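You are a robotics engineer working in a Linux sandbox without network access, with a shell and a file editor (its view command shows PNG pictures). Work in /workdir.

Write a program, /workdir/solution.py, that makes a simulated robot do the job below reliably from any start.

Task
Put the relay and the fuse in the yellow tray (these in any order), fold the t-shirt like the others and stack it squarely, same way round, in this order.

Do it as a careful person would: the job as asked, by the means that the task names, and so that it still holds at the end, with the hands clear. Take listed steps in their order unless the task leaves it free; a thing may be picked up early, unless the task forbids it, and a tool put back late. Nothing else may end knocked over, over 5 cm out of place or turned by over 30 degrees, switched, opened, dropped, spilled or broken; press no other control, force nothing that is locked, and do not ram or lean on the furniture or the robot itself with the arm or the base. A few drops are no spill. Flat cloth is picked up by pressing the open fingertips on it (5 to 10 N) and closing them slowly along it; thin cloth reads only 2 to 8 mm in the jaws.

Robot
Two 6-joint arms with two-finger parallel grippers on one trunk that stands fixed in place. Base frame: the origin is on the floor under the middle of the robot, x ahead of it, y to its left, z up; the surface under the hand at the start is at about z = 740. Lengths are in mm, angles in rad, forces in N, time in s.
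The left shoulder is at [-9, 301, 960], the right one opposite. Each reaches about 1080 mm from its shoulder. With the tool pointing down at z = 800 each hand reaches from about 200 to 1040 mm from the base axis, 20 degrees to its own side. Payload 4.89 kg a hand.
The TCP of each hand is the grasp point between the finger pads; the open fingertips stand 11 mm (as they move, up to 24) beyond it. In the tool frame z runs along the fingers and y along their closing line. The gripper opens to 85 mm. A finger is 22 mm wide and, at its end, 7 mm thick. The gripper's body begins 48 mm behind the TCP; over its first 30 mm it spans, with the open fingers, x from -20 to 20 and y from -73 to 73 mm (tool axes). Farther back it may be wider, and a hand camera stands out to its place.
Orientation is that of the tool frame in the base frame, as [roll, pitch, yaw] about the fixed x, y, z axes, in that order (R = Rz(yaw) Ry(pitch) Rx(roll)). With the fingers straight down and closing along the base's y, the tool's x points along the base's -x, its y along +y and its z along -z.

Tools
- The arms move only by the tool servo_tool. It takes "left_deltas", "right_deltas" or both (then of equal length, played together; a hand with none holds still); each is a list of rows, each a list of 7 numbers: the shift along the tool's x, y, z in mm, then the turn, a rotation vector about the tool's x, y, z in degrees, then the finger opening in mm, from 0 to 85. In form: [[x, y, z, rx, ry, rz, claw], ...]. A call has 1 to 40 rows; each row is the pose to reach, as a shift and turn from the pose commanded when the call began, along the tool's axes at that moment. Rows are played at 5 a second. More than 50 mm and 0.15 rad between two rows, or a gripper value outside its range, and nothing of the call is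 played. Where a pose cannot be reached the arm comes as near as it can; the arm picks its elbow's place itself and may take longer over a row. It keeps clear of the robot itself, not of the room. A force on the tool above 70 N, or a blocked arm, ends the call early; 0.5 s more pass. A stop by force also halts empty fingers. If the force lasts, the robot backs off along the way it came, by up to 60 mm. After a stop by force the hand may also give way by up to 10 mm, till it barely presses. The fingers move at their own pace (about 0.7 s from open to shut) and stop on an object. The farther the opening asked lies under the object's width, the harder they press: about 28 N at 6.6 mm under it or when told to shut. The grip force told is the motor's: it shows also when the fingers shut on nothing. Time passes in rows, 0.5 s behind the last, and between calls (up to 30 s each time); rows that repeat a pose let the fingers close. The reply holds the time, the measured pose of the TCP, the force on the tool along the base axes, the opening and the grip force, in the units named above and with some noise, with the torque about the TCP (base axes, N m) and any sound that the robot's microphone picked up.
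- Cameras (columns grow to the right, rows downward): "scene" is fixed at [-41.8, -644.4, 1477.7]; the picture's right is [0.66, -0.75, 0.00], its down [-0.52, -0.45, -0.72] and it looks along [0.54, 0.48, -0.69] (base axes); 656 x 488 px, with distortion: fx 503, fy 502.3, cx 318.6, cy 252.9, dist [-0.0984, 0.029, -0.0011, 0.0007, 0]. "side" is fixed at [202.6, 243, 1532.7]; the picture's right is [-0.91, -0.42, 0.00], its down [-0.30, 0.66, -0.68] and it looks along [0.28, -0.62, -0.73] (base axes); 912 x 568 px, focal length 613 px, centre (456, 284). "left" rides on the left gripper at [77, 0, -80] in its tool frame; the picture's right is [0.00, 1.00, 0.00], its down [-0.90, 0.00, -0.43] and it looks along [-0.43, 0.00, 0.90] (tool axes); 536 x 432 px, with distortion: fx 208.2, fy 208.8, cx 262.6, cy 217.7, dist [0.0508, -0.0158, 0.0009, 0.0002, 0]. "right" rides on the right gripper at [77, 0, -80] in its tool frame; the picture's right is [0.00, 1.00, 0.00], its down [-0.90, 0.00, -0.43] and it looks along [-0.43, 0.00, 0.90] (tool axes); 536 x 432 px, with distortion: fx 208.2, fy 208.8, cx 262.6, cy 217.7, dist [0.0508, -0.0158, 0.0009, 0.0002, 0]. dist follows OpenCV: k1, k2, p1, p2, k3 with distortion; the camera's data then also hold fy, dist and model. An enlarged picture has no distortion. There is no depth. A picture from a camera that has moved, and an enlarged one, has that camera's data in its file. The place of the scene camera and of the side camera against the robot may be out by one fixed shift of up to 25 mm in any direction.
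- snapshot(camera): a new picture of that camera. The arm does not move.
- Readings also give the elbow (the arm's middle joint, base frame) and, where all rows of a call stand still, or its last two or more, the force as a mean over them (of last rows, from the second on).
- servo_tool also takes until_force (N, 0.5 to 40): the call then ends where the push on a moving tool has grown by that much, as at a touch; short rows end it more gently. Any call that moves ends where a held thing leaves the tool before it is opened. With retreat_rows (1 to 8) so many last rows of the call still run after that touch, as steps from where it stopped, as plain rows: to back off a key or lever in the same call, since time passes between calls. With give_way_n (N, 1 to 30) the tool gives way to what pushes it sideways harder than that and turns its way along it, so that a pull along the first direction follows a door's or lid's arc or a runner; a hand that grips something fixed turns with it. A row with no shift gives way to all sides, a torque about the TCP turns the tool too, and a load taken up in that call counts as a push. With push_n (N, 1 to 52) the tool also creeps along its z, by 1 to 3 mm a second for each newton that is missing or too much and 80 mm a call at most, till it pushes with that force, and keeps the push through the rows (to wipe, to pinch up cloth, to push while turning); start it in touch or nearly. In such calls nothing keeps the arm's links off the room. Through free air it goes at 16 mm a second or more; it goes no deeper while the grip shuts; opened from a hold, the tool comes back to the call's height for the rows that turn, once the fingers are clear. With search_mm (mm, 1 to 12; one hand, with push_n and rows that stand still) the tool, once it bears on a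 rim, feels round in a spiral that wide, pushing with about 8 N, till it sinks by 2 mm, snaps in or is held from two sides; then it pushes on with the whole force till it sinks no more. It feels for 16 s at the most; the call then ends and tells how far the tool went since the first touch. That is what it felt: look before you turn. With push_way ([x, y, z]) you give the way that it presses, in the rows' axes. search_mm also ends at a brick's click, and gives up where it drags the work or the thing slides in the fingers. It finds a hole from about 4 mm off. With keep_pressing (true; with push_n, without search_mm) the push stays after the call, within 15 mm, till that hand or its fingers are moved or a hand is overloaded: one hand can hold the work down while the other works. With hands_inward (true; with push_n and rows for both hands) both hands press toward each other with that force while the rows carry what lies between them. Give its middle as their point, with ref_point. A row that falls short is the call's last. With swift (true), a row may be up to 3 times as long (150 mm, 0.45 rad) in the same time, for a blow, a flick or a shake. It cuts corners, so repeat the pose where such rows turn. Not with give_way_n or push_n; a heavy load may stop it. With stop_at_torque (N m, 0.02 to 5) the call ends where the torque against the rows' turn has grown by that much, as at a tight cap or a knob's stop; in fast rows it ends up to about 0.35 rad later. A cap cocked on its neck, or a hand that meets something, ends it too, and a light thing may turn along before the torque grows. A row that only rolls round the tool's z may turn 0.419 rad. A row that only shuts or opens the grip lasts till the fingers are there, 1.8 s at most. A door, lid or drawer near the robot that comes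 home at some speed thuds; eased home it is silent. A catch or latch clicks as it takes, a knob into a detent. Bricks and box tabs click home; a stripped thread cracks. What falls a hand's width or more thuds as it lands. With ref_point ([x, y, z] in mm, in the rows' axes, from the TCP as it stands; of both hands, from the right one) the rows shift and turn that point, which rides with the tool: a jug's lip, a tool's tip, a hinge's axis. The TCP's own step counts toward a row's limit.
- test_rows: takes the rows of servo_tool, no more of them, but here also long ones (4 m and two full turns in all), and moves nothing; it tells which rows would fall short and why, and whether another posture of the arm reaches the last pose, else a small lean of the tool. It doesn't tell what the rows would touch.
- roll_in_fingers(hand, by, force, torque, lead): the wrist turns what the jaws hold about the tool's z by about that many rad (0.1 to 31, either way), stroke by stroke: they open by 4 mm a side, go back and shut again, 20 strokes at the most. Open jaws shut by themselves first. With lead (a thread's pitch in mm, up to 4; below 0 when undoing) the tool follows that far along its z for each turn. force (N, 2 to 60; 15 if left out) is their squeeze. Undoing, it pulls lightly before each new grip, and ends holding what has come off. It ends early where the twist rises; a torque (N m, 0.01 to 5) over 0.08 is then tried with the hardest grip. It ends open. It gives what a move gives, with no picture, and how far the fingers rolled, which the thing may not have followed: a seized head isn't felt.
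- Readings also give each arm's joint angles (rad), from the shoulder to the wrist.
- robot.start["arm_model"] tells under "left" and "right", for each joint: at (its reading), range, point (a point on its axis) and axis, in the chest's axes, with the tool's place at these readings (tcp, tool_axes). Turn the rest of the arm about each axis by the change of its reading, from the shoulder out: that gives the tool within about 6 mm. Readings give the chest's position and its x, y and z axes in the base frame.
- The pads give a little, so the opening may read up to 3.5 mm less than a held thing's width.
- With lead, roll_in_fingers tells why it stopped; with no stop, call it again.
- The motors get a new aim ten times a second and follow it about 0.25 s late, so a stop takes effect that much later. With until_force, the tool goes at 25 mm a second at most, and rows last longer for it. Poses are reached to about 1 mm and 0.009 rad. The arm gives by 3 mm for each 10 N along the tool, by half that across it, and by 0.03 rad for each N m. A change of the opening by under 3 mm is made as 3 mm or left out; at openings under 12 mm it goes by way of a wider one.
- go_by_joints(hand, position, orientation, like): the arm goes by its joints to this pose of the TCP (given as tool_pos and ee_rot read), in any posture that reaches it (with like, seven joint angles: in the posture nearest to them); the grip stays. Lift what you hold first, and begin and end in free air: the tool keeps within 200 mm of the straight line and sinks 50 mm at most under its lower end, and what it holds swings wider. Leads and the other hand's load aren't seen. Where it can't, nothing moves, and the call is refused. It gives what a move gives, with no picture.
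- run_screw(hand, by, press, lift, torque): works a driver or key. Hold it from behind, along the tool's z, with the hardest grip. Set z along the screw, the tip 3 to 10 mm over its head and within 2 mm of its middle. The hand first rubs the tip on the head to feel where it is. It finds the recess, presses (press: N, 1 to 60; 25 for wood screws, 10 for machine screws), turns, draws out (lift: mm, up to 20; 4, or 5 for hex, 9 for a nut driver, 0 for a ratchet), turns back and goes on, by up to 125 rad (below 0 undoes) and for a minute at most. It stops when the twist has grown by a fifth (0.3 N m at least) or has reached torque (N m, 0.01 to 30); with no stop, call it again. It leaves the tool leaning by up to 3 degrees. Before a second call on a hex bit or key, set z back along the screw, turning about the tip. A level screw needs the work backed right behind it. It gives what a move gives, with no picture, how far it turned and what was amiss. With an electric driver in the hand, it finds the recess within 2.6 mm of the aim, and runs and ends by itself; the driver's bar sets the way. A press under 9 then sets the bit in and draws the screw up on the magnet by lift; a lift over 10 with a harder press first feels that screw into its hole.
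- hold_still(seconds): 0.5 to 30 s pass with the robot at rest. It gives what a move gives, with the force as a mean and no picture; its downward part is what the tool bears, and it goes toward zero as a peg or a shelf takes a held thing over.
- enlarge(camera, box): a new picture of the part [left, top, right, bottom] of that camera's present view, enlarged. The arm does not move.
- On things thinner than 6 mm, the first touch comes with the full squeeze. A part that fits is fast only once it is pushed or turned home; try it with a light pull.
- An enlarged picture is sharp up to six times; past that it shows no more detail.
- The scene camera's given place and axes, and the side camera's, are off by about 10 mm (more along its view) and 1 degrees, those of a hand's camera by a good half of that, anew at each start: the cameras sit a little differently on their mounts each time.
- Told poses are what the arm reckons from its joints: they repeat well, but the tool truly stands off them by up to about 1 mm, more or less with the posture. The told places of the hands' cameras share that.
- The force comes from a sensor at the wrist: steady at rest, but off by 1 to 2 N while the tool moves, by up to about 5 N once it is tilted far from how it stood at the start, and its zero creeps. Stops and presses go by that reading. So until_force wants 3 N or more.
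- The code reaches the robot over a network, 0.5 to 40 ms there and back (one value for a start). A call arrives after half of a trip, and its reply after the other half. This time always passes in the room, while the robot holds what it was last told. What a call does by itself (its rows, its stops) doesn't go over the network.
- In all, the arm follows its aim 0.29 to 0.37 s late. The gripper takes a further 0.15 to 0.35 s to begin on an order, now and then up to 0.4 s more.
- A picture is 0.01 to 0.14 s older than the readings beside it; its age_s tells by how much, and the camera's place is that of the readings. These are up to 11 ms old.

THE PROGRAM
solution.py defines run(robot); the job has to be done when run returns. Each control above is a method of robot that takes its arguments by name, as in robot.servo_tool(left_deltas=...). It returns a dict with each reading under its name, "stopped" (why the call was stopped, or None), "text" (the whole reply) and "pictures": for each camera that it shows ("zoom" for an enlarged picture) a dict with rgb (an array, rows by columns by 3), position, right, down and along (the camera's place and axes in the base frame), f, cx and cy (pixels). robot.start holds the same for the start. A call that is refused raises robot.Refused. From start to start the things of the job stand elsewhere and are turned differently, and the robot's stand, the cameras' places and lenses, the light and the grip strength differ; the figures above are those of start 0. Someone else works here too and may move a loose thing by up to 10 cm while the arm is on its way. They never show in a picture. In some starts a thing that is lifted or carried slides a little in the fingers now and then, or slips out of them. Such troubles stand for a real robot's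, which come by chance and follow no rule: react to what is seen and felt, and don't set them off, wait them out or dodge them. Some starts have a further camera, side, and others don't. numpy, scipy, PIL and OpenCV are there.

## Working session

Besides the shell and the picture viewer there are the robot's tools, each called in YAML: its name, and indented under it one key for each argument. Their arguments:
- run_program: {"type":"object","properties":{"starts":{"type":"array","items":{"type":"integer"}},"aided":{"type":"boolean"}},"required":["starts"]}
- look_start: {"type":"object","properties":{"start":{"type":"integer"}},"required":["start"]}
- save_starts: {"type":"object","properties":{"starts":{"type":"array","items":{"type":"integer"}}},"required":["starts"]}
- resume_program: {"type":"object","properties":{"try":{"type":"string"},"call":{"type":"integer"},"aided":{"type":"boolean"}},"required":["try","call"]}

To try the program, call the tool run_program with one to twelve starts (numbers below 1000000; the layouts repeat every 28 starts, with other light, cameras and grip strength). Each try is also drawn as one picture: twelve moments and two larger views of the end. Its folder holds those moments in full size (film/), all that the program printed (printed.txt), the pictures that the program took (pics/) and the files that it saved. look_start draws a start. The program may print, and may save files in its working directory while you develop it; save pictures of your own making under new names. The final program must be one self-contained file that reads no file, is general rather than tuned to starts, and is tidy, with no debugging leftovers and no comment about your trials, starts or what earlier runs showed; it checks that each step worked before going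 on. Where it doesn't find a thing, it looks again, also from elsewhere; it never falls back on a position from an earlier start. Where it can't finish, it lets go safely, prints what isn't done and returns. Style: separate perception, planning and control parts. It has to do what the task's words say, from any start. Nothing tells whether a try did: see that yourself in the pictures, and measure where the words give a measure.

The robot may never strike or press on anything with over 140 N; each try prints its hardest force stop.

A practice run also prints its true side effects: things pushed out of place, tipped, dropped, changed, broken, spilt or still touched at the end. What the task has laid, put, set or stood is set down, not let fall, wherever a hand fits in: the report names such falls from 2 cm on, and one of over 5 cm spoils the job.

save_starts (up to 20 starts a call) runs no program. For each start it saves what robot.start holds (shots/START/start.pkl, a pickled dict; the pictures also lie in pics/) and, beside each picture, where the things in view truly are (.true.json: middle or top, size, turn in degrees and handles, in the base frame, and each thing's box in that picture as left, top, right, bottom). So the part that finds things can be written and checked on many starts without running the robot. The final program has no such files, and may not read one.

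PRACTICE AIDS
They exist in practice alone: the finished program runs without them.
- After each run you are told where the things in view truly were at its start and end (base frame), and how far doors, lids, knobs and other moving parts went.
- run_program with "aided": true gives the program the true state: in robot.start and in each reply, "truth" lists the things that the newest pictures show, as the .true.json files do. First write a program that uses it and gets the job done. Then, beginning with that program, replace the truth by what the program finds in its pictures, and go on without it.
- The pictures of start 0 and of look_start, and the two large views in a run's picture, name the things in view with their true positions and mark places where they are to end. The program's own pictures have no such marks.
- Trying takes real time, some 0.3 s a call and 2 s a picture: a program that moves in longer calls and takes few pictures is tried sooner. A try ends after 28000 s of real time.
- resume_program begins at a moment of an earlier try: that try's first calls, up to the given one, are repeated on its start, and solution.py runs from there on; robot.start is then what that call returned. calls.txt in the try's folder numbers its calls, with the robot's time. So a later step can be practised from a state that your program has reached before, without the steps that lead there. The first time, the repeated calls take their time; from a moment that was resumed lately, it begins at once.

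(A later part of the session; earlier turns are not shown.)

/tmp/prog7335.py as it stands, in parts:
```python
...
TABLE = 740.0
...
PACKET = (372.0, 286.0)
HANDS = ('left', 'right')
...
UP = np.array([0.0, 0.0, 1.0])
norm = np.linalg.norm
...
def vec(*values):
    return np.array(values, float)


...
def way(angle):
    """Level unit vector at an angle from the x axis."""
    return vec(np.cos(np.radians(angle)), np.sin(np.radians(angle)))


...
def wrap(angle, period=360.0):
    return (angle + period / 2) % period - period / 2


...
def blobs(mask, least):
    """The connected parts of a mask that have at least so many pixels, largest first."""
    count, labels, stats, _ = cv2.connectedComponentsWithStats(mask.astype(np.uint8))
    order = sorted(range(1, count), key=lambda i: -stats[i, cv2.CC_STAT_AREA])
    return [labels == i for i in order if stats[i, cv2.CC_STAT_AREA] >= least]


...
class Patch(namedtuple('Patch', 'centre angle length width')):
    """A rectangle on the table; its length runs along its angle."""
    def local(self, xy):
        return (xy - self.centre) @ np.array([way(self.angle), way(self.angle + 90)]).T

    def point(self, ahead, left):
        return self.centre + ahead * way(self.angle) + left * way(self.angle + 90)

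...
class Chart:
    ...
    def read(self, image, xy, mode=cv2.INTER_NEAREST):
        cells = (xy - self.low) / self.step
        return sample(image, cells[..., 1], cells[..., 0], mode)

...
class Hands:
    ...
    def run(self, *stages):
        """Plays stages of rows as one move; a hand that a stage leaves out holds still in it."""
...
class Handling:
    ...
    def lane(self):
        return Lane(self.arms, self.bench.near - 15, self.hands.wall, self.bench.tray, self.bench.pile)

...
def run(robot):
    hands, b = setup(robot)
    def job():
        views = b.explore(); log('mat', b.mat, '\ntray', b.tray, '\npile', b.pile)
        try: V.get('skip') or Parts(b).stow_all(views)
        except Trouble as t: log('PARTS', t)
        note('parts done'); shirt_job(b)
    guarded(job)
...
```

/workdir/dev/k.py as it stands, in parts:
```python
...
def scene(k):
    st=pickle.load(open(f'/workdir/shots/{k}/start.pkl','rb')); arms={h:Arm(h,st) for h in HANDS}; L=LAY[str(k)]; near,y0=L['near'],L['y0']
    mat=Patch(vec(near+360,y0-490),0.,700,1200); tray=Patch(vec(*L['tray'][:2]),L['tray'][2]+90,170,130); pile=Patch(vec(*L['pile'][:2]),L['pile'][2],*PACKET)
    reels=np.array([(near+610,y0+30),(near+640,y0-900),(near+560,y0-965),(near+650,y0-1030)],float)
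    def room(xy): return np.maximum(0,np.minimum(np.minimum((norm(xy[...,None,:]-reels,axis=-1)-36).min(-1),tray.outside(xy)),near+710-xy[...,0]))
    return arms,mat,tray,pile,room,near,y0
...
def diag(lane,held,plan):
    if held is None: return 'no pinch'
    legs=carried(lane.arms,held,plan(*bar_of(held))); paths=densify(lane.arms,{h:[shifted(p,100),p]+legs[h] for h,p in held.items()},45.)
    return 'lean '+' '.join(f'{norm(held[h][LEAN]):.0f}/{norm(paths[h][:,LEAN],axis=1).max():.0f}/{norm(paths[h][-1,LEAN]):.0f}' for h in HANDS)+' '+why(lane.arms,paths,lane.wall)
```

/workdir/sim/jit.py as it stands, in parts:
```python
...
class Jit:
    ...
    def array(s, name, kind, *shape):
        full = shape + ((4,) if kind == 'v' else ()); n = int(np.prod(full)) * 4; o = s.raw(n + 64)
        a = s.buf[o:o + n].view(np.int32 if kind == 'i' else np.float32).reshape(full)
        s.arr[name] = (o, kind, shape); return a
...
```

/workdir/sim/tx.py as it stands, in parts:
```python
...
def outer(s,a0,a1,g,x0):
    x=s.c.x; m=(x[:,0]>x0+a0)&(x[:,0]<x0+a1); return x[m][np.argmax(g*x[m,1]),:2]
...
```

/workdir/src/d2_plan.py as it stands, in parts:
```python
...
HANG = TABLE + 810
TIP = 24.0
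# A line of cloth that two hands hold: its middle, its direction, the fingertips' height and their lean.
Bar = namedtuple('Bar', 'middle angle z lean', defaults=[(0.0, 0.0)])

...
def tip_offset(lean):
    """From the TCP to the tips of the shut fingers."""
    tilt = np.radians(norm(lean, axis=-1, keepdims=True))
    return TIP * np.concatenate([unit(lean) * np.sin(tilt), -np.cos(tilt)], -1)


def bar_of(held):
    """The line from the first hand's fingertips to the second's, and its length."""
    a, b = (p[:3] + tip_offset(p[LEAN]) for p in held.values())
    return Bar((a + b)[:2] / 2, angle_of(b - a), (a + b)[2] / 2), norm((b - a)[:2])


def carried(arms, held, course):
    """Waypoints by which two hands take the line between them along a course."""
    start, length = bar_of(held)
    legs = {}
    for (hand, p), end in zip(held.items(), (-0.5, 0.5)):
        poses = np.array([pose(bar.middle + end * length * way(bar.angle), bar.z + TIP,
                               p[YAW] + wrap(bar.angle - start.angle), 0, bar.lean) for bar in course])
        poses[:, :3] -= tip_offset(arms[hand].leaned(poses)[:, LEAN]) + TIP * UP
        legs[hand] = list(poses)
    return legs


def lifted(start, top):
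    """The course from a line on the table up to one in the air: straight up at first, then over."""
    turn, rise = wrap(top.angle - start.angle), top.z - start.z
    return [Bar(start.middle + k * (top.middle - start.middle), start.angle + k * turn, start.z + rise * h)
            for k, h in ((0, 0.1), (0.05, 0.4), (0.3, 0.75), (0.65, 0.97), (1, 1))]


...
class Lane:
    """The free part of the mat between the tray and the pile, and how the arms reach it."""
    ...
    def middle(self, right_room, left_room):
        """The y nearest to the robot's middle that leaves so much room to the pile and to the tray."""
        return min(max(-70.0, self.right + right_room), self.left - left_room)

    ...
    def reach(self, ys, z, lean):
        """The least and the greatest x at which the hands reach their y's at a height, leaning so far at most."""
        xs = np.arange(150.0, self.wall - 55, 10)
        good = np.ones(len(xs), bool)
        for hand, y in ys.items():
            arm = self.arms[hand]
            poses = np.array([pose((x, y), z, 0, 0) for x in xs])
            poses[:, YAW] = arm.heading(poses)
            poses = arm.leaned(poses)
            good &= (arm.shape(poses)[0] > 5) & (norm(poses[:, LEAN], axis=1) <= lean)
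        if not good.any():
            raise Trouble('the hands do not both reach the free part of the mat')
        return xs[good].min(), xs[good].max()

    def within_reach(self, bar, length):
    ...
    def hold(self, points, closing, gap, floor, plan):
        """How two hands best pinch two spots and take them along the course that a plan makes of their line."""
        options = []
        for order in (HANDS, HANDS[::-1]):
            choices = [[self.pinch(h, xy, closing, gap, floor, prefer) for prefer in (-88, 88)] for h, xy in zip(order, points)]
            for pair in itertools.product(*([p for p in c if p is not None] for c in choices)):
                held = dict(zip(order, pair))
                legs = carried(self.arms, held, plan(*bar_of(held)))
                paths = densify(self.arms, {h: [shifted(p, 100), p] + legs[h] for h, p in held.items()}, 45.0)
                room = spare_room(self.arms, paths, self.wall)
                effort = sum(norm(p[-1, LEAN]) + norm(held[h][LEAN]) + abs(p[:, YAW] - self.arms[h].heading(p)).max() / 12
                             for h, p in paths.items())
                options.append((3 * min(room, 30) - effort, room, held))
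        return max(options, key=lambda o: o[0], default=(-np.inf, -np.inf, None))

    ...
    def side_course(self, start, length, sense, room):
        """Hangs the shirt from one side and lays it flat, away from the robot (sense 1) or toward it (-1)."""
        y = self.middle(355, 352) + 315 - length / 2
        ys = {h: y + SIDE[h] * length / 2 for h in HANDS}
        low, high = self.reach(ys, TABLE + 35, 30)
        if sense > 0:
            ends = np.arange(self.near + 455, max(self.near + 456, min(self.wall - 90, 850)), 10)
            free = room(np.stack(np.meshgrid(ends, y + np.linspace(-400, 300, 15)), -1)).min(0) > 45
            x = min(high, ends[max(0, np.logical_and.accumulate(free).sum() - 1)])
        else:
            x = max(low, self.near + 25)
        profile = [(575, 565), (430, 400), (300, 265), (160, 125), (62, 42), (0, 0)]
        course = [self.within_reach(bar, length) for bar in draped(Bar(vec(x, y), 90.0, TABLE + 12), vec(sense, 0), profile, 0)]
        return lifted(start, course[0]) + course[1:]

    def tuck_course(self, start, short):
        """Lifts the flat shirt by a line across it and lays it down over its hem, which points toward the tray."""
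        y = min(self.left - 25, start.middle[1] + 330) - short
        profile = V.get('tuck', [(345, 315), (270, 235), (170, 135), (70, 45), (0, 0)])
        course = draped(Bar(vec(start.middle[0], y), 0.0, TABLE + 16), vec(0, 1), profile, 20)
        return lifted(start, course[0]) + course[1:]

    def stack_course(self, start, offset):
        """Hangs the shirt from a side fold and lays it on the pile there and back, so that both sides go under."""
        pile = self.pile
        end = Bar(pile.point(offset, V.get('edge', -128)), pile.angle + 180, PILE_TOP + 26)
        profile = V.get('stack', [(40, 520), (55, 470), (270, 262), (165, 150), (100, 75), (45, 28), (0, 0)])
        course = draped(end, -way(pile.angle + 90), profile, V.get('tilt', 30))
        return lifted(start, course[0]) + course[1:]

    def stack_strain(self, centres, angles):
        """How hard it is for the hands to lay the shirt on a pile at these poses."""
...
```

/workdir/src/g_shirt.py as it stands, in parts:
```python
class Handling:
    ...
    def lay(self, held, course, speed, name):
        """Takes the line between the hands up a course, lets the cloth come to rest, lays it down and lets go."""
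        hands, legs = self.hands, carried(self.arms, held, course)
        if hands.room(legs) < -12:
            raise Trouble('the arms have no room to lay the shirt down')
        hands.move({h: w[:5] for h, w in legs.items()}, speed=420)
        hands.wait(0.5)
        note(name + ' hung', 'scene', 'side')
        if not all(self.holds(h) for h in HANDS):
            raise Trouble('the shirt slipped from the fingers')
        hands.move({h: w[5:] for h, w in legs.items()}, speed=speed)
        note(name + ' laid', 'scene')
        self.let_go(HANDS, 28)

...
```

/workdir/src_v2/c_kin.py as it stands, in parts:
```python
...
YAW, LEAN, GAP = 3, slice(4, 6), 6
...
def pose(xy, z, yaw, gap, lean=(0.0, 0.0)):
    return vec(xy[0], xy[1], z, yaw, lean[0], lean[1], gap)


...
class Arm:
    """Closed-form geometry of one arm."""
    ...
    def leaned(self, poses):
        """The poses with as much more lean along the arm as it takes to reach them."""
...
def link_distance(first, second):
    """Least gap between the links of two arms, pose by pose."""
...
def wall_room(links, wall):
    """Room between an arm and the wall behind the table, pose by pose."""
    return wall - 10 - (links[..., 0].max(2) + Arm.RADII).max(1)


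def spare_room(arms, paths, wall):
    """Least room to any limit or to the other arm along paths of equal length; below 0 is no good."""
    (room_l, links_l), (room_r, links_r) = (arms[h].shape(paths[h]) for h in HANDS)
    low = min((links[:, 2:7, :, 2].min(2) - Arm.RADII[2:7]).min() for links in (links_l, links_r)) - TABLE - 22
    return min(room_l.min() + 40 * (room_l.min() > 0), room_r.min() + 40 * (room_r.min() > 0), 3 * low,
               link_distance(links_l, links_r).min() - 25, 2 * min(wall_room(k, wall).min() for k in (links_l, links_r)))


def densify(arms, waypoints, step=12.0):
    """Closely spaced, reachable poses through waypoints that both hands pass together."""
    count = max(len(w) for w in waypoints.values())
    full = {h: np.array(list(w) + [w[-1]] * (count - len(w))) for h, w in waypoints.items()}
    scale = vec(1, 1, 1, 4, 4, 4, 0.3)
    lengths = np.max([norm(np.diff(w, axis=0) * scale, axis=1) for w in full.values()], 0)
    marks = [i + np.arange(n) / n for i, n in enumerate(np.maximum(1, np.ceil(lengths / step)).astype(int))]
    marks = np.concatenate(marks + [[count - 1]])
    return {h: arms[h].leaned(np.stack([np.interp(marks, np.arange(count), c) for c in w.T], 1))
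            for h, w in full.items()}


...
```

```bash
cd /workdir && python3 - <<'EOF'
import re
p='src/d2_plan.py'; s=open(p).read()
s=s.replace("""        return xs[good].min(), xs[good].max()
""","""        run = xs[blobs(good[None], 1)[0][0]]
        return run[0], run[-1]
""")
open(p,'w').write(s)
EOF
cat > dev/t_stack.py <<'EOF'
from k import *
arms,mat,tray,pile,room,near,y0=scene(22)
for ang in (-100,-85,-70,-55):
  for y in (-300,-400,-500,-600):
    row=[]
    for x in (400,480,560,640,720,800):
        pile=Patch(vec(x,y),ang,*PACKET); lane=Lane(arms,near,2000,tray,pile); fr=Patch(vec(650,-180),90.,0,0)
        plan=lambda s,_: lane.stack_course(s,186-fr.local(s.middle)[0])
        sc,r,held=lane.hold([fr.point(92,140),fr.point(348,140)],180,44,TABLE,plan); row.append(f'{r:5.0f}/{lane.stack_strain(np.array([complex(x,y)]),np.radians([ang]))[0]:3.0f}')
        if len(sys.argv)>1 and r<0: print(ang,x,y,diag(lane,held,plan))
    print(ang,y,*row)
EOF
cd dev; python3 t_stack.py 1 | cut -c1-220 | head -90
```

```text
-100 400 -300 lean 0/30/30 0/29/23 r:lim -28@[ 264. -377.  827.   80.  -14.   18.]
-100 -300   -28/191    48/108    48/ 29    48/  8    48/ 34    48/192
-100 400 -400 lean 0/30/30 0/37/37 l:lim -29@[ 290. -216.  826. -100.   30.   -5.] r:lim -13@[ 257. -484.  824. -100.    3.   37.]
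-100 800 -400 lean 0/76/30 0/30/30 l:lim -46@[ 948. -253. 1074. -100.   62.  -36.]
-100 -400   -29/190    23/108    48/ 40    49/ 35    48/180   -46/330
-100 400 -500 lean 0/30/30 0/40/40 l:lim -27@[ 290. -316.  826. -100.   30.   -5.] dist -51@46/48 [([ 315., -321.,  841., -100.,   22.,   -4.]), ([ 276., -585.,  840., -100.,    9.,   27.])]
-100 480 -500 lean 0/34/30 0/25/25 dist -40@45/46 [([ 370., -316.,  826., -100.,   30.,   -5.]), ([ 334., -579.,  827., -100.,   10.,   23.])]
-100 720 -500 lean 0/76/30 0/30/30 l:lim -49@[ 869. -351. 1074. -100.   58.  -43.]
-100 800 -500 lean 0/80/30 0/30/30 l:lim -109@[ 949. -352. 1074. -100.   59.  -41.]
-100 -500   -51/148   -40/ 95    21/ 77    48/204   -49/339  -109/481
-100 400 -600 lean 0/44/30 0/31/31 l:lim -25@[ 290. -416.  826. -100.   30.   -5.] dist -114@46/48 [([ 315., -421.,  841., -100.,   22.,   -4.]), ([ 273., -679.,  841., -100.,   18.,   11.])]
-100 480 -600 lean 0/54/30 0/24/24 dist -88@47/48 [([ 370., -416.,  826., -100.,   30.,   -5.]), ([ 329., -675.,  827., -100.,   22.,   11.])]
-100 560 -600 lean 0/74/30 0/24/24 l:lim -17@[ 712. -449. 1074. -100.   50.  -52.] dist -16@47/48 [([ 450., -416.,  826., -100.,   30.,   -5.]), ([ 408., -671.,  827., -100.,   24.,    3.])]
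-100 640 -600 lean 0/80/30 0/30/30 l:lim -67@[ 791. -449. 1074. -100.   53.  -49.]
-100 720 -600 lean 0/86/37 0/30/30 l:lim -121@[ 871. -450. 1074. -100.   55.  -47.]
-100 800 -600 lean 0/86/55 0/30/30 l:lim -177@[ 950. -451. 1074. -100.   57.  -45.]
-100 -600  -114/126   -88/167   -17/263   -67/382  -121/510  -177/644
-85 400 -300 lean 0/30/30 0/34/34 l:lim -5@[ 246. -151.  826.  -85.   30.    3.] r:lim -0@[ 285. -417.  825.  -85.  -11.   32.]
-85 480 -300 lean 0/30/30 0/20/20 l:lim -17@[ 326. -151.  826.  -85.   30.    3.]
-85 -300    -5/169   -17/ 89    48/  9    50/  0    48/ 12    48/ 61
-85 400 -400 lean 0/30/30 0/42/42 l:lim -52@[ 246. -251.  826.  -85.   30.    3.] dist -41@44/46 [([ 272., -249.,  841.,  -85.,   22.,    2.]), ([ 303., -515.,  839.,  -85.,    0.,   30.])]
-85 480 -400 lean 0/30/30 0/26/26 l:lim -14@[ 326. -251.  826.  -85.   30.    3.] dist -48@45/46 [([ 326., -251.,  826.,  -85.,   30.,    3.]), ([ 359., -515.,  827.,  -85.,    5.,   26.])]
-85 560 -400 lean 0/30/30 0/19/19 dist -2@45/46 [([ 406., -251.,  826.,  -85.,   30.,    3.]), ([ 435., -510.,  828.,  -85.,   13.,   14.])]
-85 -400   -52/153   -48/ 77    -2/  0    48/ 12    48/ 46    48/197
-85 400 -500 lean 0/30/30 0/35/35 l:lim -49@[ 246. -351.  826.  -85.   30.    3.] dist -100@46/48 [([ 272., -349.,  841.,  -85.,   22.,    2.]), ([ 298., -611.,  840.,  -85.,   13.,   22.])]
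-85 480 -500 lean 0/34/30 0/27/27 l:lim -11@[ 326. -351.  826.  -85.   30.    3.] dist -113@46/47 [([ 326., -351.,  826.,  -85.,   30.,    3.]), ([ 353., -612.,  827.,  -85.,   19.,   19.])]
-85 560 -500 lean 0/38/30 0/25/25 dist -43@46/47 [([ 406., -351.,  826.,  -85.,   30.,    3.]), ([ 431., -609.,  827.,  -85.,   23.,   10.])]
-85 800 -500 lean 0/78/31 0/30/30 l:lim -52@[ 908. -313. 1074.  -85.   60.  -40.]
-85 -500  -100/101  -113/ 36   -43/ 19    24/ 70    47/205   -52/348
-85 400 -600 lean 0/44/30 0/30/30 l:lim -46@[ 246. -451.  826.  -85.   30.    3.] dist -116@46/49 [([ 297., -446.,  856.,  -85.,   15.,    1.]), ([ 319., -701.,  856.,  -85.,   15.,    1.])]
-85 480 -600 lean 0/48/30 0/29/29 l:lim -7@[ 326. -451.  826.  -85.   30.    3.] dist -123@47/48 [([ 326., -451.,  826.,  -85.,   30.,    3.]), ([ 349., -707.,  826.,  -85.,   28.,    6.])]
-85 560 -600 lean 0/56/31 0/30/30 dist -77@47/48 [([ 406., -449.,  825.,  -85.,   31.,    1.]), ([ 429., -706.,  826.,  -85.,   30.,    3.])]
-85 640 -600 lean 0/74/35 0/30/30 l:lim -11@[ 751. -410. 1074.  -85.   53.  -49.] dist -17@47/48 [([ 484., -448.,  824.,  -85.,   34.,   -4.]), ([ 509., -706.,  826.,  -85.,   30.,    3.])]
-85 720 -600 lean 0/86/43 0/30/30 l:lim -64@[ 830. -411. 1074.  -85.   55.  -47.]
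-85 800 -600 lean 0/86/61 0/30/30 l:lim -120@[ 909. -412. 1074.  -85.   57.  -44.]
-85 -600  -116/ 44  -123/ 32   -77/130   -17/249   -64/376  -120/510
-70 400 -300 lean 0/30/30 0/38/38 l:lim -30@[ 213. -196.  826.  -70.   28.   10.] dist -43@44/46 [([ 237., -187.,  841.,  -70.,   21.,    8.]), ([ 336., -435.,  840.,  -70.,   -8.,   26.])]
-70 480 -300 lean 0/30/30 0/24/24 l:lim -31@[ 293. -196.  826.  -70.   28.   10.] dist -54@45/46 [([ 293., -196.,  826.,  -70.,   28.,   10.]), ([ 391., -442.,  827.,  -70.,    2.,   24.])]
-70 560 -300 lean 0/30/30 0/21/21 dist -7@43/44 [([ 373., -196.,  826.,  -70.,   28.,   10.]), ([ 466., -438.,  827.,  -70.,   13.,   16.])]
-70 -300   -43/151   -54/ 57    -7/  0    48/  0    48/  0    49/ 16
-70 400 -400 lean 0/30/30 0/37/37 l:lim -63@[ 213. -296.  826.  -70.   28.   10.] dist -89@43/46 [([ 261., -278.,  856.,  -70.,   14.,    5.]), ([ 353., -523.,  856.,  -70.,    3.,   16.])]
-70 480 -400 lean 0/30/30 0/27/27 l:lim -26@[ 293. -296.  826.  -70.   28.   10.] dist -115@45/46 [([ 293., -296.,  826.,  -70.,   28.,   10.]), ([ 387., -542.,  826.,  -70.,   14.,   24.])]
-70 560 -400 lean 0/30/30 0/26/26 dist -58@45/46 [([ 373., -296.,  826.,  -70.,   28.,   10.]), ([ 463., -538.,  826.,  -70.,   22.,   15.])]
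-70 -400   -89/127  -115/ 39   -58/  0    15/  0    48/ 14    48/ 65
-70 400 -500 lean 0/32/30 0/32/32 l:lim -60@[ 213. -396.  826.  -70.   28.   10.] dist -127@45/48 [([ 261., -378.,  856.,  -70.,   14.,    5.]), ([ 349., -620.,  856.,  -70.,   12.,    8.])]
-70 480 -500 lean 0/36/30 0/29/29 l:lim -22@[ 293. -396.  826.  -70.   28.   10.] dist -109@46/48 [([ 317., -387.,  841.,  -70.,   21.,    8.]), ([ 405., -628.,  841.,  -70.,   21.,    8.])]
-70 560 -500 lean 0/40/30 0/30/30 dist -91@47/48 [([ 373., -396.,  826.,  -70.,   28.,   10.]), ([ 461., -636.,  826.,  -70.,   28.,   10.])]
-70 640 -500 lean 0/48/30 0/30/30 dist -28@47/48 [([ 453., -396.,  826.,  -70.,   28.,   10.]), ([ 541., -636.,  826.,  -70.,   28.,   10.])]
-70 -500  -127/ 73  -109/  0   -91/  0   -28/ 19    33/ 76    43/217
-70 400 -600 lean 0/48/33 0/30/30 l:lim -66@[ 211. -490.  825.  -70.   32.   -3.] dist -122@46/50 [([ 279., -468.,  872.,  -70.,   12.,   -4.]), ([ 367., -712.,  872.,  -70.,    9.,    3.])]
-70 480 -600 lean 0/52/35 0/30/30 l:lim -31@[ 291. -490.  825.  -70.   34.   -5.] dist -119@47/49 [([ 315., -482.,  840.,  -70.,   26.,   -3.]), ([ 404., -728.,  841.,  -70.,   21.,    8.])]
-70 560 -600 lean 0/58/37 0/30/30 dist -127@47/48 [([ 369., -488.,  824.,  -70.,   36.,   -6.]), ([ 461., -736.,  826.,  -70.,   28.,   10.])]
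-70 640 -600 lean 0/68/43 0/30/30 dist -58@47/48 [([ 448., -486.,  822.,  -70.,   42.,  -12.]), ([ 541., -736.,  826.,  -70.,   28.,   10.])]
-70 720 -600 lean 0/86/56 0/30/30 l:lim -11@[ 781. -384. 1074.  -70.   54.  -47.]
-70 800 -600 lean 0/86/62 0/30/30 l:lim -66@[ 860. -385. 1074.  -70.   56.  -45.]
-70 -600  -122/ 19  -119/ 12  -127/ 30   -58/125   -11/249   -66/381
-55 400 -300 lean 0/30/30 0/35/35 l:lim -68@[ 192. -248.  826.  -55.   25.   17.] dist -104@44/46 [([ 213., -233.,  841.,  -55.,   18.,   13.]), ([ 368., -447.,  841.,  -55.,   -0.,   24.])]
-55 480 -300 lean 0/52/35 0/21/21 dist -113@0/46 [([510., -88., 863., -90.,   0.,  -0.]), ([510., 168., 863.,  90.,   0.,   0.])]
-55 560 -300 lean 0/30/30 0/29/29 dist -48@45/46 [([ 352., -248.,  826.,  -55.,   25.,   17.]), ([ 499., -457.,  826.,  -55.,   23.,   18.])]
-55 -300  -104/146  -113/ 44   -48/ 25    21/ 25    47/ 25    48/ 25
-55 400 -400 lean 0/30/30 0/33/33 l:lim -64@[ 192. -348.  826.  -55.   25.   17.] dist -121@46/48 [([ 213., -333.,  841.,  -55.,   18.,   13.]), ([ 363., -546.,  841.,  -55.,   10.,   22.])]
-55 480 -400 lean 0/30/30 0/29/29 l:lim -27@[ 272. -348.  826.  -55.   25.   17.] dist -105@47/48 [([ 272., -348.,  826.,  -55.,   25.,   17.]), ([ 421., -559.,  826.,  -55.,   20.,   21.])]
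-55 560 -400 lean 0/30/30 0/30/30 dist -88@45/46 [([ 352., -348.,  826.,  -55.,   25.,   17.]), ([ 499., -557.,  826.,  -55.,   25.,   17.])]
-55 640 -400 lean 0/36/30 0/30/30 dist -27@45/46 [([ 432., -348.,  826.,  -55.,   25.,   17.]), ([ 579., -557.,  826.,  -55.,   25.,   17.])]
-55 -400  -121/119  -105/ 25   -88/ 25   -27/ 25    30/ 25    48/ 44
-55 400 -500 lean 0/38/29 0/30/30 l:lim -68@[ 191. -445.  826.  -55.   28.    8.] dist -128@46/49 [([ 234., -418.,  856.,  -55.,   12.,    9.]), ([ 381., -628.,  856.,  -55.,   12.,    9.])]
-55 480 -500 lean 0/40/29 0/30/30 l:lim -31@[ 271. -444.  826.  -55.   28.    8.] dist -119@46/48 [([ 292., -431.,  841.,  -55.,   21.,    7.]), ([ 440., -643.,  841.,  -55.,   18.,   13.])]
-55 560 -500 lean 0/86/64 0/32/32 l:lim -115@[ 491. -639.  815.  -55.   54.  -35.] l:low 2@[ 491. -639.  815.  -55.   54.  -35.] dist -114@13/48 [([ 515., -206., 1133.,  -82.,    0.,    0.]), ([ 484.,   45., 1134.,  -82.
-55 640 -500 lean 0/52/34 0/30/30 dist -65@47/48 [([ 429., -441.,  825.,  -55.,   34.,    2.]), ([ 579., -657.,  826.,  -55.,   25.,   17.])]
-55 -500  -128/ 67  -119/ 25  -115/ 25   -65/ 37     2/ 51    48/123
-55 400 -600 lean 0/56/36 0/30/30 l:lim -76@[ 189. -534.  824.  -55.   33.  -14.] dist -120@47/51 [([ 248., -500.,  871.,  -55.,   14.,   -9.]), ([ 398., -716.,  872.,  -55.,    8.,    6.])]
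-55 480 -600 lean 0/60/41 0/30/30 l:lim -43@[ 268. -534.  823.  -55.   37.  -17.] dist -129@48/51 [([ 310., -509.,  855.,  -55.,   21.,  -12.]), ([ 461., -728.,  856.,  -55.,   12.,    9.])]
-55 560 -600 lean 0/66/45 0/30/30 l:lim -9@[ 346. -531.  820.  -55.   41.  -19.] dist -112@48/50 [([ 367., -519.,  836.,  -55.,   32.,  -16.]), ([ 520., -743.,  841.,  -55.,   18.,   13.])]
-55 640 -600 lean 0/84/62 0/30/30 dist -56@48/49 [([ 424., -529.,  816.,  -55.,   52.,  -34.]), ([ 579., -757.,  826.,  -55.,   25.,   17.])]
-55 720 -600 lean 0/86/62 0/30/30 l:lim -25@[ 541. -498. 1327.  -55.   49.  -70.] dist 8@49/50 [([ 503., -530.,  815.,  -55.,   55.,  -30.]), ([ 659., -757.,  826.,  -55.,   25.,   17.])]
-55 800 -600 lean 0/86/62 0/30/30 l:lim -62@[ 620. -499. 1327.  -55.   54.  -67.]
-55 -600  -120/ 71  -129/ 54  -112/ 81   -56/145   -25/223   -62/312
```

```bash
cd /workdir && python3 - <<'EOF'
p='src/d2_plan.py'; s=open(p).read()
a=s.index('def carried'); b=s.index('def lifted')
s=s[:a]+'''def carried(arms, held, course, wall):
    """Waypoints by which two hands take the line between them along a course, leaning to keep clear of each other."""
    start, length = bar_of(held)
    legs, last = {h: [] for h in held}, {h: np.zeros(2) for h in held}
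    for bar in course:
        poses, costs, links = [], [], []
        for (hand, p), end in zip(held.items(), (-0.5, 0.5)):
            tips = pose(bar.middle + end * length * way(bar.angle), bar.z + TIP, p[YAW] + wrap(bar.angle - start.angle), 0, bar.lean)
            tried = arms[hand].leaned(tips + np.pad(SWAYS, ((0, 0), (4, 1))))
            tried[:, :3] -= tip_offset(tried[:, LEAN]) + TIP * UP
            room, shape = own_room(arms[hand], tried, wall)
            poses.append(tried)
            links.append(shape)
            costs.append(4 * np.maximum(0, 12 - room) + norm(tried[:, LEAN] - bar.lean, axis=1) + 0.6 * norm(SWAYS - last[hand], axis=1))
        cost = np.add.outer(*costs)
        for count in (1, 400):
            i, j = np.unravel_index(np.argsort(cost, None)[:count], cost.shape)
            squeeze = np.maximum(0, 45 - link_distance(links[0][i], links[1][j]))
            if not squeeze.any():
                break
        best = np.argmin(cost[i, j] + 3 * squeeze)
        for hand, tried, k in zip(held, poses, (i[best], j[best])):
            legs[hand].append(tried[k])
            last[hand] = SWAYS[k]
    return legs


'''+s[b:]
s=s.replace("""TIP = 24.0
""","""TIP = 24.0
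SWAYS = np.array([(0.0, 0.0)] + [lean * way(a) for lean, step in ((10, 60), (21, 36), (33, 30)) for a in range(0, 360, step)])
""")
s=s.replace("""                legs = carried(self.arms, held, plan(*bar_of(held)))
""","""                if spare_room(self.arms, {h: p[None] for h, p in held.items()}, self.wall) < -12:
                    continue
                legs = carried(self.arms, held, plan(*bar_of(held)), self.wall)
""")
open(p,'w').write(s)
p='src/c_kin.py'; s=open(p).read()
a=s.index('def spare_room'); b=s.index('def densify')
s=s[:a]+'''def own_room(arm, poses, wall):
    """Room to an arm's limits, to the table and to the wall, pose by pose; and the arm's links."""
    room, links = arm.shape(poses)
    low = (links[:, 2:7, :, 2].min(2) - Arm.RADII[2:7]).min(1) - TABLE - 22
    return np.min([room + 40 * (room > 0), 3 * low, 2 * wall_room(links, wall)], 0), links


def spare_room(arms, paths, wall):
    """Least room to any limit or to the other arm along paths of equal length; below 0 is no good."""
    (room_l, links_l), (room_r, links_r) = (own_room(arms[h], paths[h], wall) for h in HANDS)
    return min(room_l.min(), room_r.min(), link_distance(links_l, links_r).min() - 25)


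'''+s[b:]
open(p,'w').write(s)
p='src/g_shirt.py'; s=open(p).read()
s=s.replace("carried(self.arms, held, course)","carried(self.arms, held, course, self.hands.wall)")
open(p,'w').write(s)
p='dev/k.py'; s=open(p).read()
s=s.replace("plan(*bar_of(held)));","plan(*bar_of(held)),lane.wall);")
open(p,'w').write(s)
EOF
cd dev; time python3 t_stack.py | cut -c1-220 | head -90
```

```text
-100 -300    46/191    50/108    54/ 29    53/  8    58/ 34    51/192
-100 -400    25/190    23/108    50/ 40    55/ 35    57/180   -43/330
-100 -500    28/148     9/ 95    22/ 77    48/204   -46/339  -106/481
-100 -600     9/126    31/167   -14/263   -65/382  -118/510  -175/644
-85 -300    41/169    31/ 89    52/  9    55/  0    52/ 12    55/ 61
-85 -400     0/153    33/ 77    39/  0    52/ 12    51/ 46    50/197
-85 -500    -7/101    25/ 36    33/ 19    24/ 70    47/205   -50/348
-85 -600   -39/ 44     6/ 32    35/130    -8/249   -62/376  -118/510
-70 -300    38/151    22/ 57    36/  0    33/  0    51/  0    52/ 16
-70 -400   -12/127    -1/ 39    33/  0    44/  0    52/ 14    54/ 65
-70 -500   -55/ 73   -22/  0    19/  0    34/ 19    33/ 76    43/217
-70 -600  -103/ 19   -29/ 12     1/ 30    26/125    -8/249   -64/381
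-55 -300   -15/146    36/ 44    40/ 25    21/ 25    47/ 25    55/ 25
-55 -400   -88/119   -23/ 25    22/ 25    34/ 25    30/ 25    51/ 44
-55 -500  -113/ 67   -59/ 25     0/ 25    20/ 37    24/ 51    53/123
-55 -600  -115/ 71   -70/ 54   -33/ 81    20/145   -22/223   -60/312
real	0m15.387s
user	0m15.286s
sys	0m0.272s
```

```bash
cd /workdir && cat > dev/t_kin.py <<'EOF'
from k import *
for k in [int(a) for a in sys.argv[1].split(',')]:
    arms,mat,tray,pile,room,near,y0=scene(k); wall=near+720
    lane=Lane(arms,near-5,wall,tray,pile); pile=pile._replace(centre=vec(pile.centre[0],min(pile.centre[1],lane.left-770-160))); lane=Lane(arms,near-5,wall,tray,pile)
    print('==',k,'near',near,'lane',round(lane.right),round(lane.left))
    try:
        fr=Patch(vec(near+235,lane.middle(355,352)-325),90.,0,0); plan=lambda s,l: lane.side_course(s,l,1,room)
        sc,r,held=lane.hold([fr.point(80,-190),fr.point(645,-225)],180,44,TABLE,plan); print(' side %.0f'%r,diag(lane,held,plan))
        end=plan(Bar(vec(0,0),90,750),560)[-1]; fr=Patch(end.middle+(-185,-360),90.,0,0); print('   collar at',fr.centre)
        for inset,short in ((0,0),(35,0),(35,60),(70,120)):
            plan=lambda s,_: lane.tuck_course(s,short); sc,r,held=lane.hold([fr.point(364,min(216,fr.centre[0]-near-35)),fr.point(364,-195+inset)],90,44,TABLE,plan); print(' tuck',inset,short,'%.0f %.0f'%(sc,r),diag(lane,held,plan))
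    except Trouble as t: print('  ',t)
EOF
python3 - <<'EOF'
p='/workdir/src/d2_plan.py'; s=open(p).read()
s=s.replace("""            ends = np.arange(self.near + 455, max(self.near + 456, min(self.wall - 90, 850)), 10)
""","""            ends = np.arange(self.near + 395, min(self.wall - 90, np.clip(890, self.near + 396, max(830, self.near + 460))), 10)
""")
open(p,'w').write(s)
EOF
cd dev; time python3 t_kin.py 6,22,18,16,14,2,13,9,3,5,8,15,19,26,27,0 | cut -c1-200
```

```text
== 6 near 190 lane -639 138
 side 45 lean 0/0/0 0/0/0 
   collar at [ 395. -539.]
 tuck 0 0 -71 -7 lean 4/18/18 0/21/20 l:lim -7@[ 226. -175.  797.    0.   -4.    0.]
 tuck 35 0 -71 -7 lean 4/18/18 0/20/20 l:lim -7@[ 226. -175.  797.    0.   -4.    0.]
 tuck 35 60 26 36 lean 0/12/12 22/22/12 l:lim 4@[ 557.   58.  779. -180.   -5.  -11.]
 tuck 70 120 -32 13 lean 0/20/20 22/22/20 
== 22 near 240 lane -586 188
 side 46 lean 0/0/0 0/0/0 
   collar at [ 445. -489.]
 tuck 0 0 48 36 lean 0/20/20 2/12/12 r:lim 5@[276. 121. 810.   0.  -2. -10.]
 tuck 35 0 41 30 lean 0/21/21 0/20/20 
 tuck 35 60 43 36 lean 0/10/6 2/20/20 
 tuck 70 120 40 49 lean 0/20/20 2/20/20 
== 18 near 290 lane -624 140
 side 42 lean 0/0/0 0/0/0 r:lim 2@[ 305. -463. 1300.  -86.    0.    0.]
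   collar at [ 495. -537.]
 tuck 0 0 41 45 lean 0/20/20 2/20/20 
 tuck 35 0 41 54 lean 0/20/20 2/20/20 
 tuck 35 60 41 55 lean 0/24/20 2/20/20 
 tuck 70 120 41 54 lean 0/30/20 2/20/20 
== 16 near 390 lane -620 140
 side 45 lean 0/0/0 0/0/0 
   collar at [ 595. -537.]
 tuck 0 0 31 49 lean 12/36/20 0/20/20 
 tuck 35 0 39 48 lean 4/30/20 0/20/20 
 tuck 35 60 40 48 lean 4/40/20 0/20/20 
 tuck 70 120 44 52 lean 0/46/20 0/20/20 
== 14 near 440 lane -576 198
 side 57 lean 0/0/0 0/0/0 
   collar at [ 695. -479.]
 tuck 0 0 -20 17 lean 24/48/22 0/20/20 
 tuck 35 0 -4 19 lean 16/40/20 0/20/20 
 tuck 35 60 11 24 lean 16/52/20 0/20/20 
 tuck 70 120 39 40 lean 8/58/6 0/20/20 l:lim 0@[ 818.   53.  780. -180.    6.   -0.]
== 2 near 490 lane -629 137
 side 51 lean 14/16/0 0/0/0 
   collar at [ 695. -540.]
 tuck 0 0 -30 16 lean 32/70/20 0/20/20 
 tuck 35 0 21 37 lean 24/52/20 0/20/20 
 tuck 35 60 21 37 lean 24/74/20 0/20/20 
 tuck 70 120 11 19 lean 0/20/20 0/19/19 
== 13 near 490 lane -452 310
 side 50 lean 6/6/0 0/0/0 
   collar at [ 695. -395.]
 tuck 0 0 9 22 lean 12/32/22 0/16/16 
 tuck 35 0 28 25 lean 4/24/20 0/16/16 
 tuck 35 60 40 31 lean 4/32/20 0/20/20 
 tuck 70 120 33 29 lean 0/19/19 0/18/18 
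== 9 near 540 lane -689 75
 side 49 lean 32/32/12 6/7/0 
   collar at [ 745. -602.]
 tuck 0 0 -124 -23 lean 0/22/20 0/29/29 dist -23@1/30 [([ 575., -238.,  829.,    0.,    0.,    0.]), ([ 940., -238.,  829.,    0.,    0.,    0.])]
 tuck 35 0 -17 9 lean 0/20/20 0/19/19 dist 9@0/28 [([ 575., -238.,  863.,    0.,    0.,    0.]), ([ 905., -238.,  863.,    0.,    0.,    0.])]
 tuck 35 60 -21 9 lean 0/24/20 0/24/24 dist 9@0/30 [([ 575., -238.,  863.,    0.,    0.,    0.]), ([ 905., -238.,  863.,    0.,    0.,    0.])]
 tuck 70 120 12 19 lean 0/38/20 0/19/19 
== 3 near 590 lane -577 190
 side 50 lean 32/36/14 16/17/4 
   collar at [ 795. -487.]
 tuck 0 0 -228 -36 lean 0/20/20 28/60/57 r:lim -21@[973. 156. 769. 152.  51.  25.] r:low -12@[973. 156. 769. 152.  51.  25.]
 tuck 35 0 -196 -30 lean 0/20/20 14/56/56 r:low -10@[938. 155. 769. 152.  49.  27.]
 tuck 35 60 -4 29 lean 0/20/20 14/42/42 
 tuck 70 120 31 27 lean 0/22/12 2/20/20 
== 5 near 240 lane -631 120
 side -1 lean 0/0/0 0/0/0 r:lim -1@[ 320. -484. 1258.  -86.    0.    0.]
   collar at [ 525. -557.]
 tuck 0 0 26 28 lean 0/28/20 10/20/20 
 tuck 35 0 36 41 lean 0/22/6 10/20/20 l:lim 1@[ 682.   95.  780. -180.    6.   -0.]
 tuck 35 60 33 54 lean 0/32/20 10/20/20 
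 tuck 70 120 37 31 lean 0/21/20 0/20/20 l:lim 0@[ 310. -244.  965. -180.   -3.   -4.]
== 8 near 390 lane -400 360
 side 125 lean 0/0/0 0/0/0 
   collar at [ 655. -370.]
 tuck 0 0 16 16 lean 0/20/20 0/10/6 
 tuck 35 0 35 25 lean 0/22/22 0/13/13 
 tuck 35 60 14 21 lean 0/20/20 0/22/22 
 tuck 70 120 43 39 lean 0/20/20 0/20/20 
== 15 near 190 lane -725 40
 side 46 lean 0/0/0 0/33/0 
   collar at [ 395. -637.]
 tuck 0 0 -9 25 lean 0/22/20 34/34/20 
 tuck 35 0 -12 24 lean 0/20/20 34/34/20 
 tuck 35 60 -14 24 lean 0/28/20 34/34/20 r:lim 1@[ 226. -386. 1095.   63.   -5.   -9.]
 tuck 70 120 -97 -16 lean 2/33/20 0/20/20 l:lim -16@[ 226. -273.  863.    0.   -2.   -0.] dist -14@0/32 [([ 226., -273.,  863.,    0.,   -2.,   -0.]), ([ 520., -273.,  863.,    0.,    0.,    0.])]
== 19 near 390 lane -536 240
 side 54 lean 0/0/0 0/0/0 
   collar at [ 595. -437.]
 tuck 0 0 26 24 lean 0/22/20 0/20/20 
 tuck 35 0 43 39 lean 0/20/20 0/20/20 
 tuck 35 60 48 29 lean 0/10/6 0/18/18 
 tuck 70 120 43 52 lean 0/26/20 0/20/20 
== 26 near 190 lane -533 240
 side 49 lean 0/0/0 0/10/0 
   collar at [ 395. -437.]
 tuck 0 0 28 38 lean 0/25/25 0/20/20 
 tuck 35 0 37 35 lean 0/24/24 0/20/20 
 tuck 35 60 31 27 lean 0/20/20 0/20/20 
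 tuck 70 120 53 37 lean 0/12/12 0/10/6 l:lim 2@[ 518.  100.  779. -180.    5.  -11.]
== 27 near 440 lane -687 89
 side 50 lean 8/9/0 0/0/0 
   collar at [ 695. -588.]
 tuck 0 0 -158 -34 lean 0/20/20 0/30/30 dist -34@0/29 [([ 479., -224.,  863.,    0.,    0.,    0.]), ([ 890., -224.,  863.,    0.,    0.,    0.])]
 tuck 35 0 5 28 lean 34/74/20 0/20/20 
 tuck 35 60 -24 7 lean 0/21/20 0/19/19 dist 7@0/29 [([ 479., -224.,  863.,    0.,    0.,    0.]), ([ 855., -224.,  863.,    0.,    0.,    0.])]
 tuck 70 120 14 20 lean 0/26/20 0/20/20 
== 0 near 240 lane -881 -109
 side 17 lean 0/0/0 0/33/0 r:lim 1@[ 163. -712. 1337.   94.  -33.    0.]
   collar at [ 445. -786.]
 tuck 0 0 -21 42 lean 32/74/20 32/36/20 r:lim 2@[ 276. -470. 1093.    0.   -6.  -20.]
 tuck 35 0 -23 42 lean 32/64/20 32/36/20 r:lim 2@[ 276. -470. 1093.    0.   -6.  -20.]
 tuck 35 60 -256 -47 lean 32/75/20 32/36/20 l:lim -8@[ 594. -519. 1077.  -93.   37.  -65.] r:lim -47@[ 273. -489. 1067.    0.    1.    3.]
 tuck 70 120 -244 -45 lean 24/74/20 32/36/22 l:lim -45@[ 560. -578. 1078.  -94.   32.  -65.] r:lim -36@[ 276. -466.  954.    0.   -7.    8.]
real	0m22.820s
user	0m22.355s
sys	0m0.628s
```

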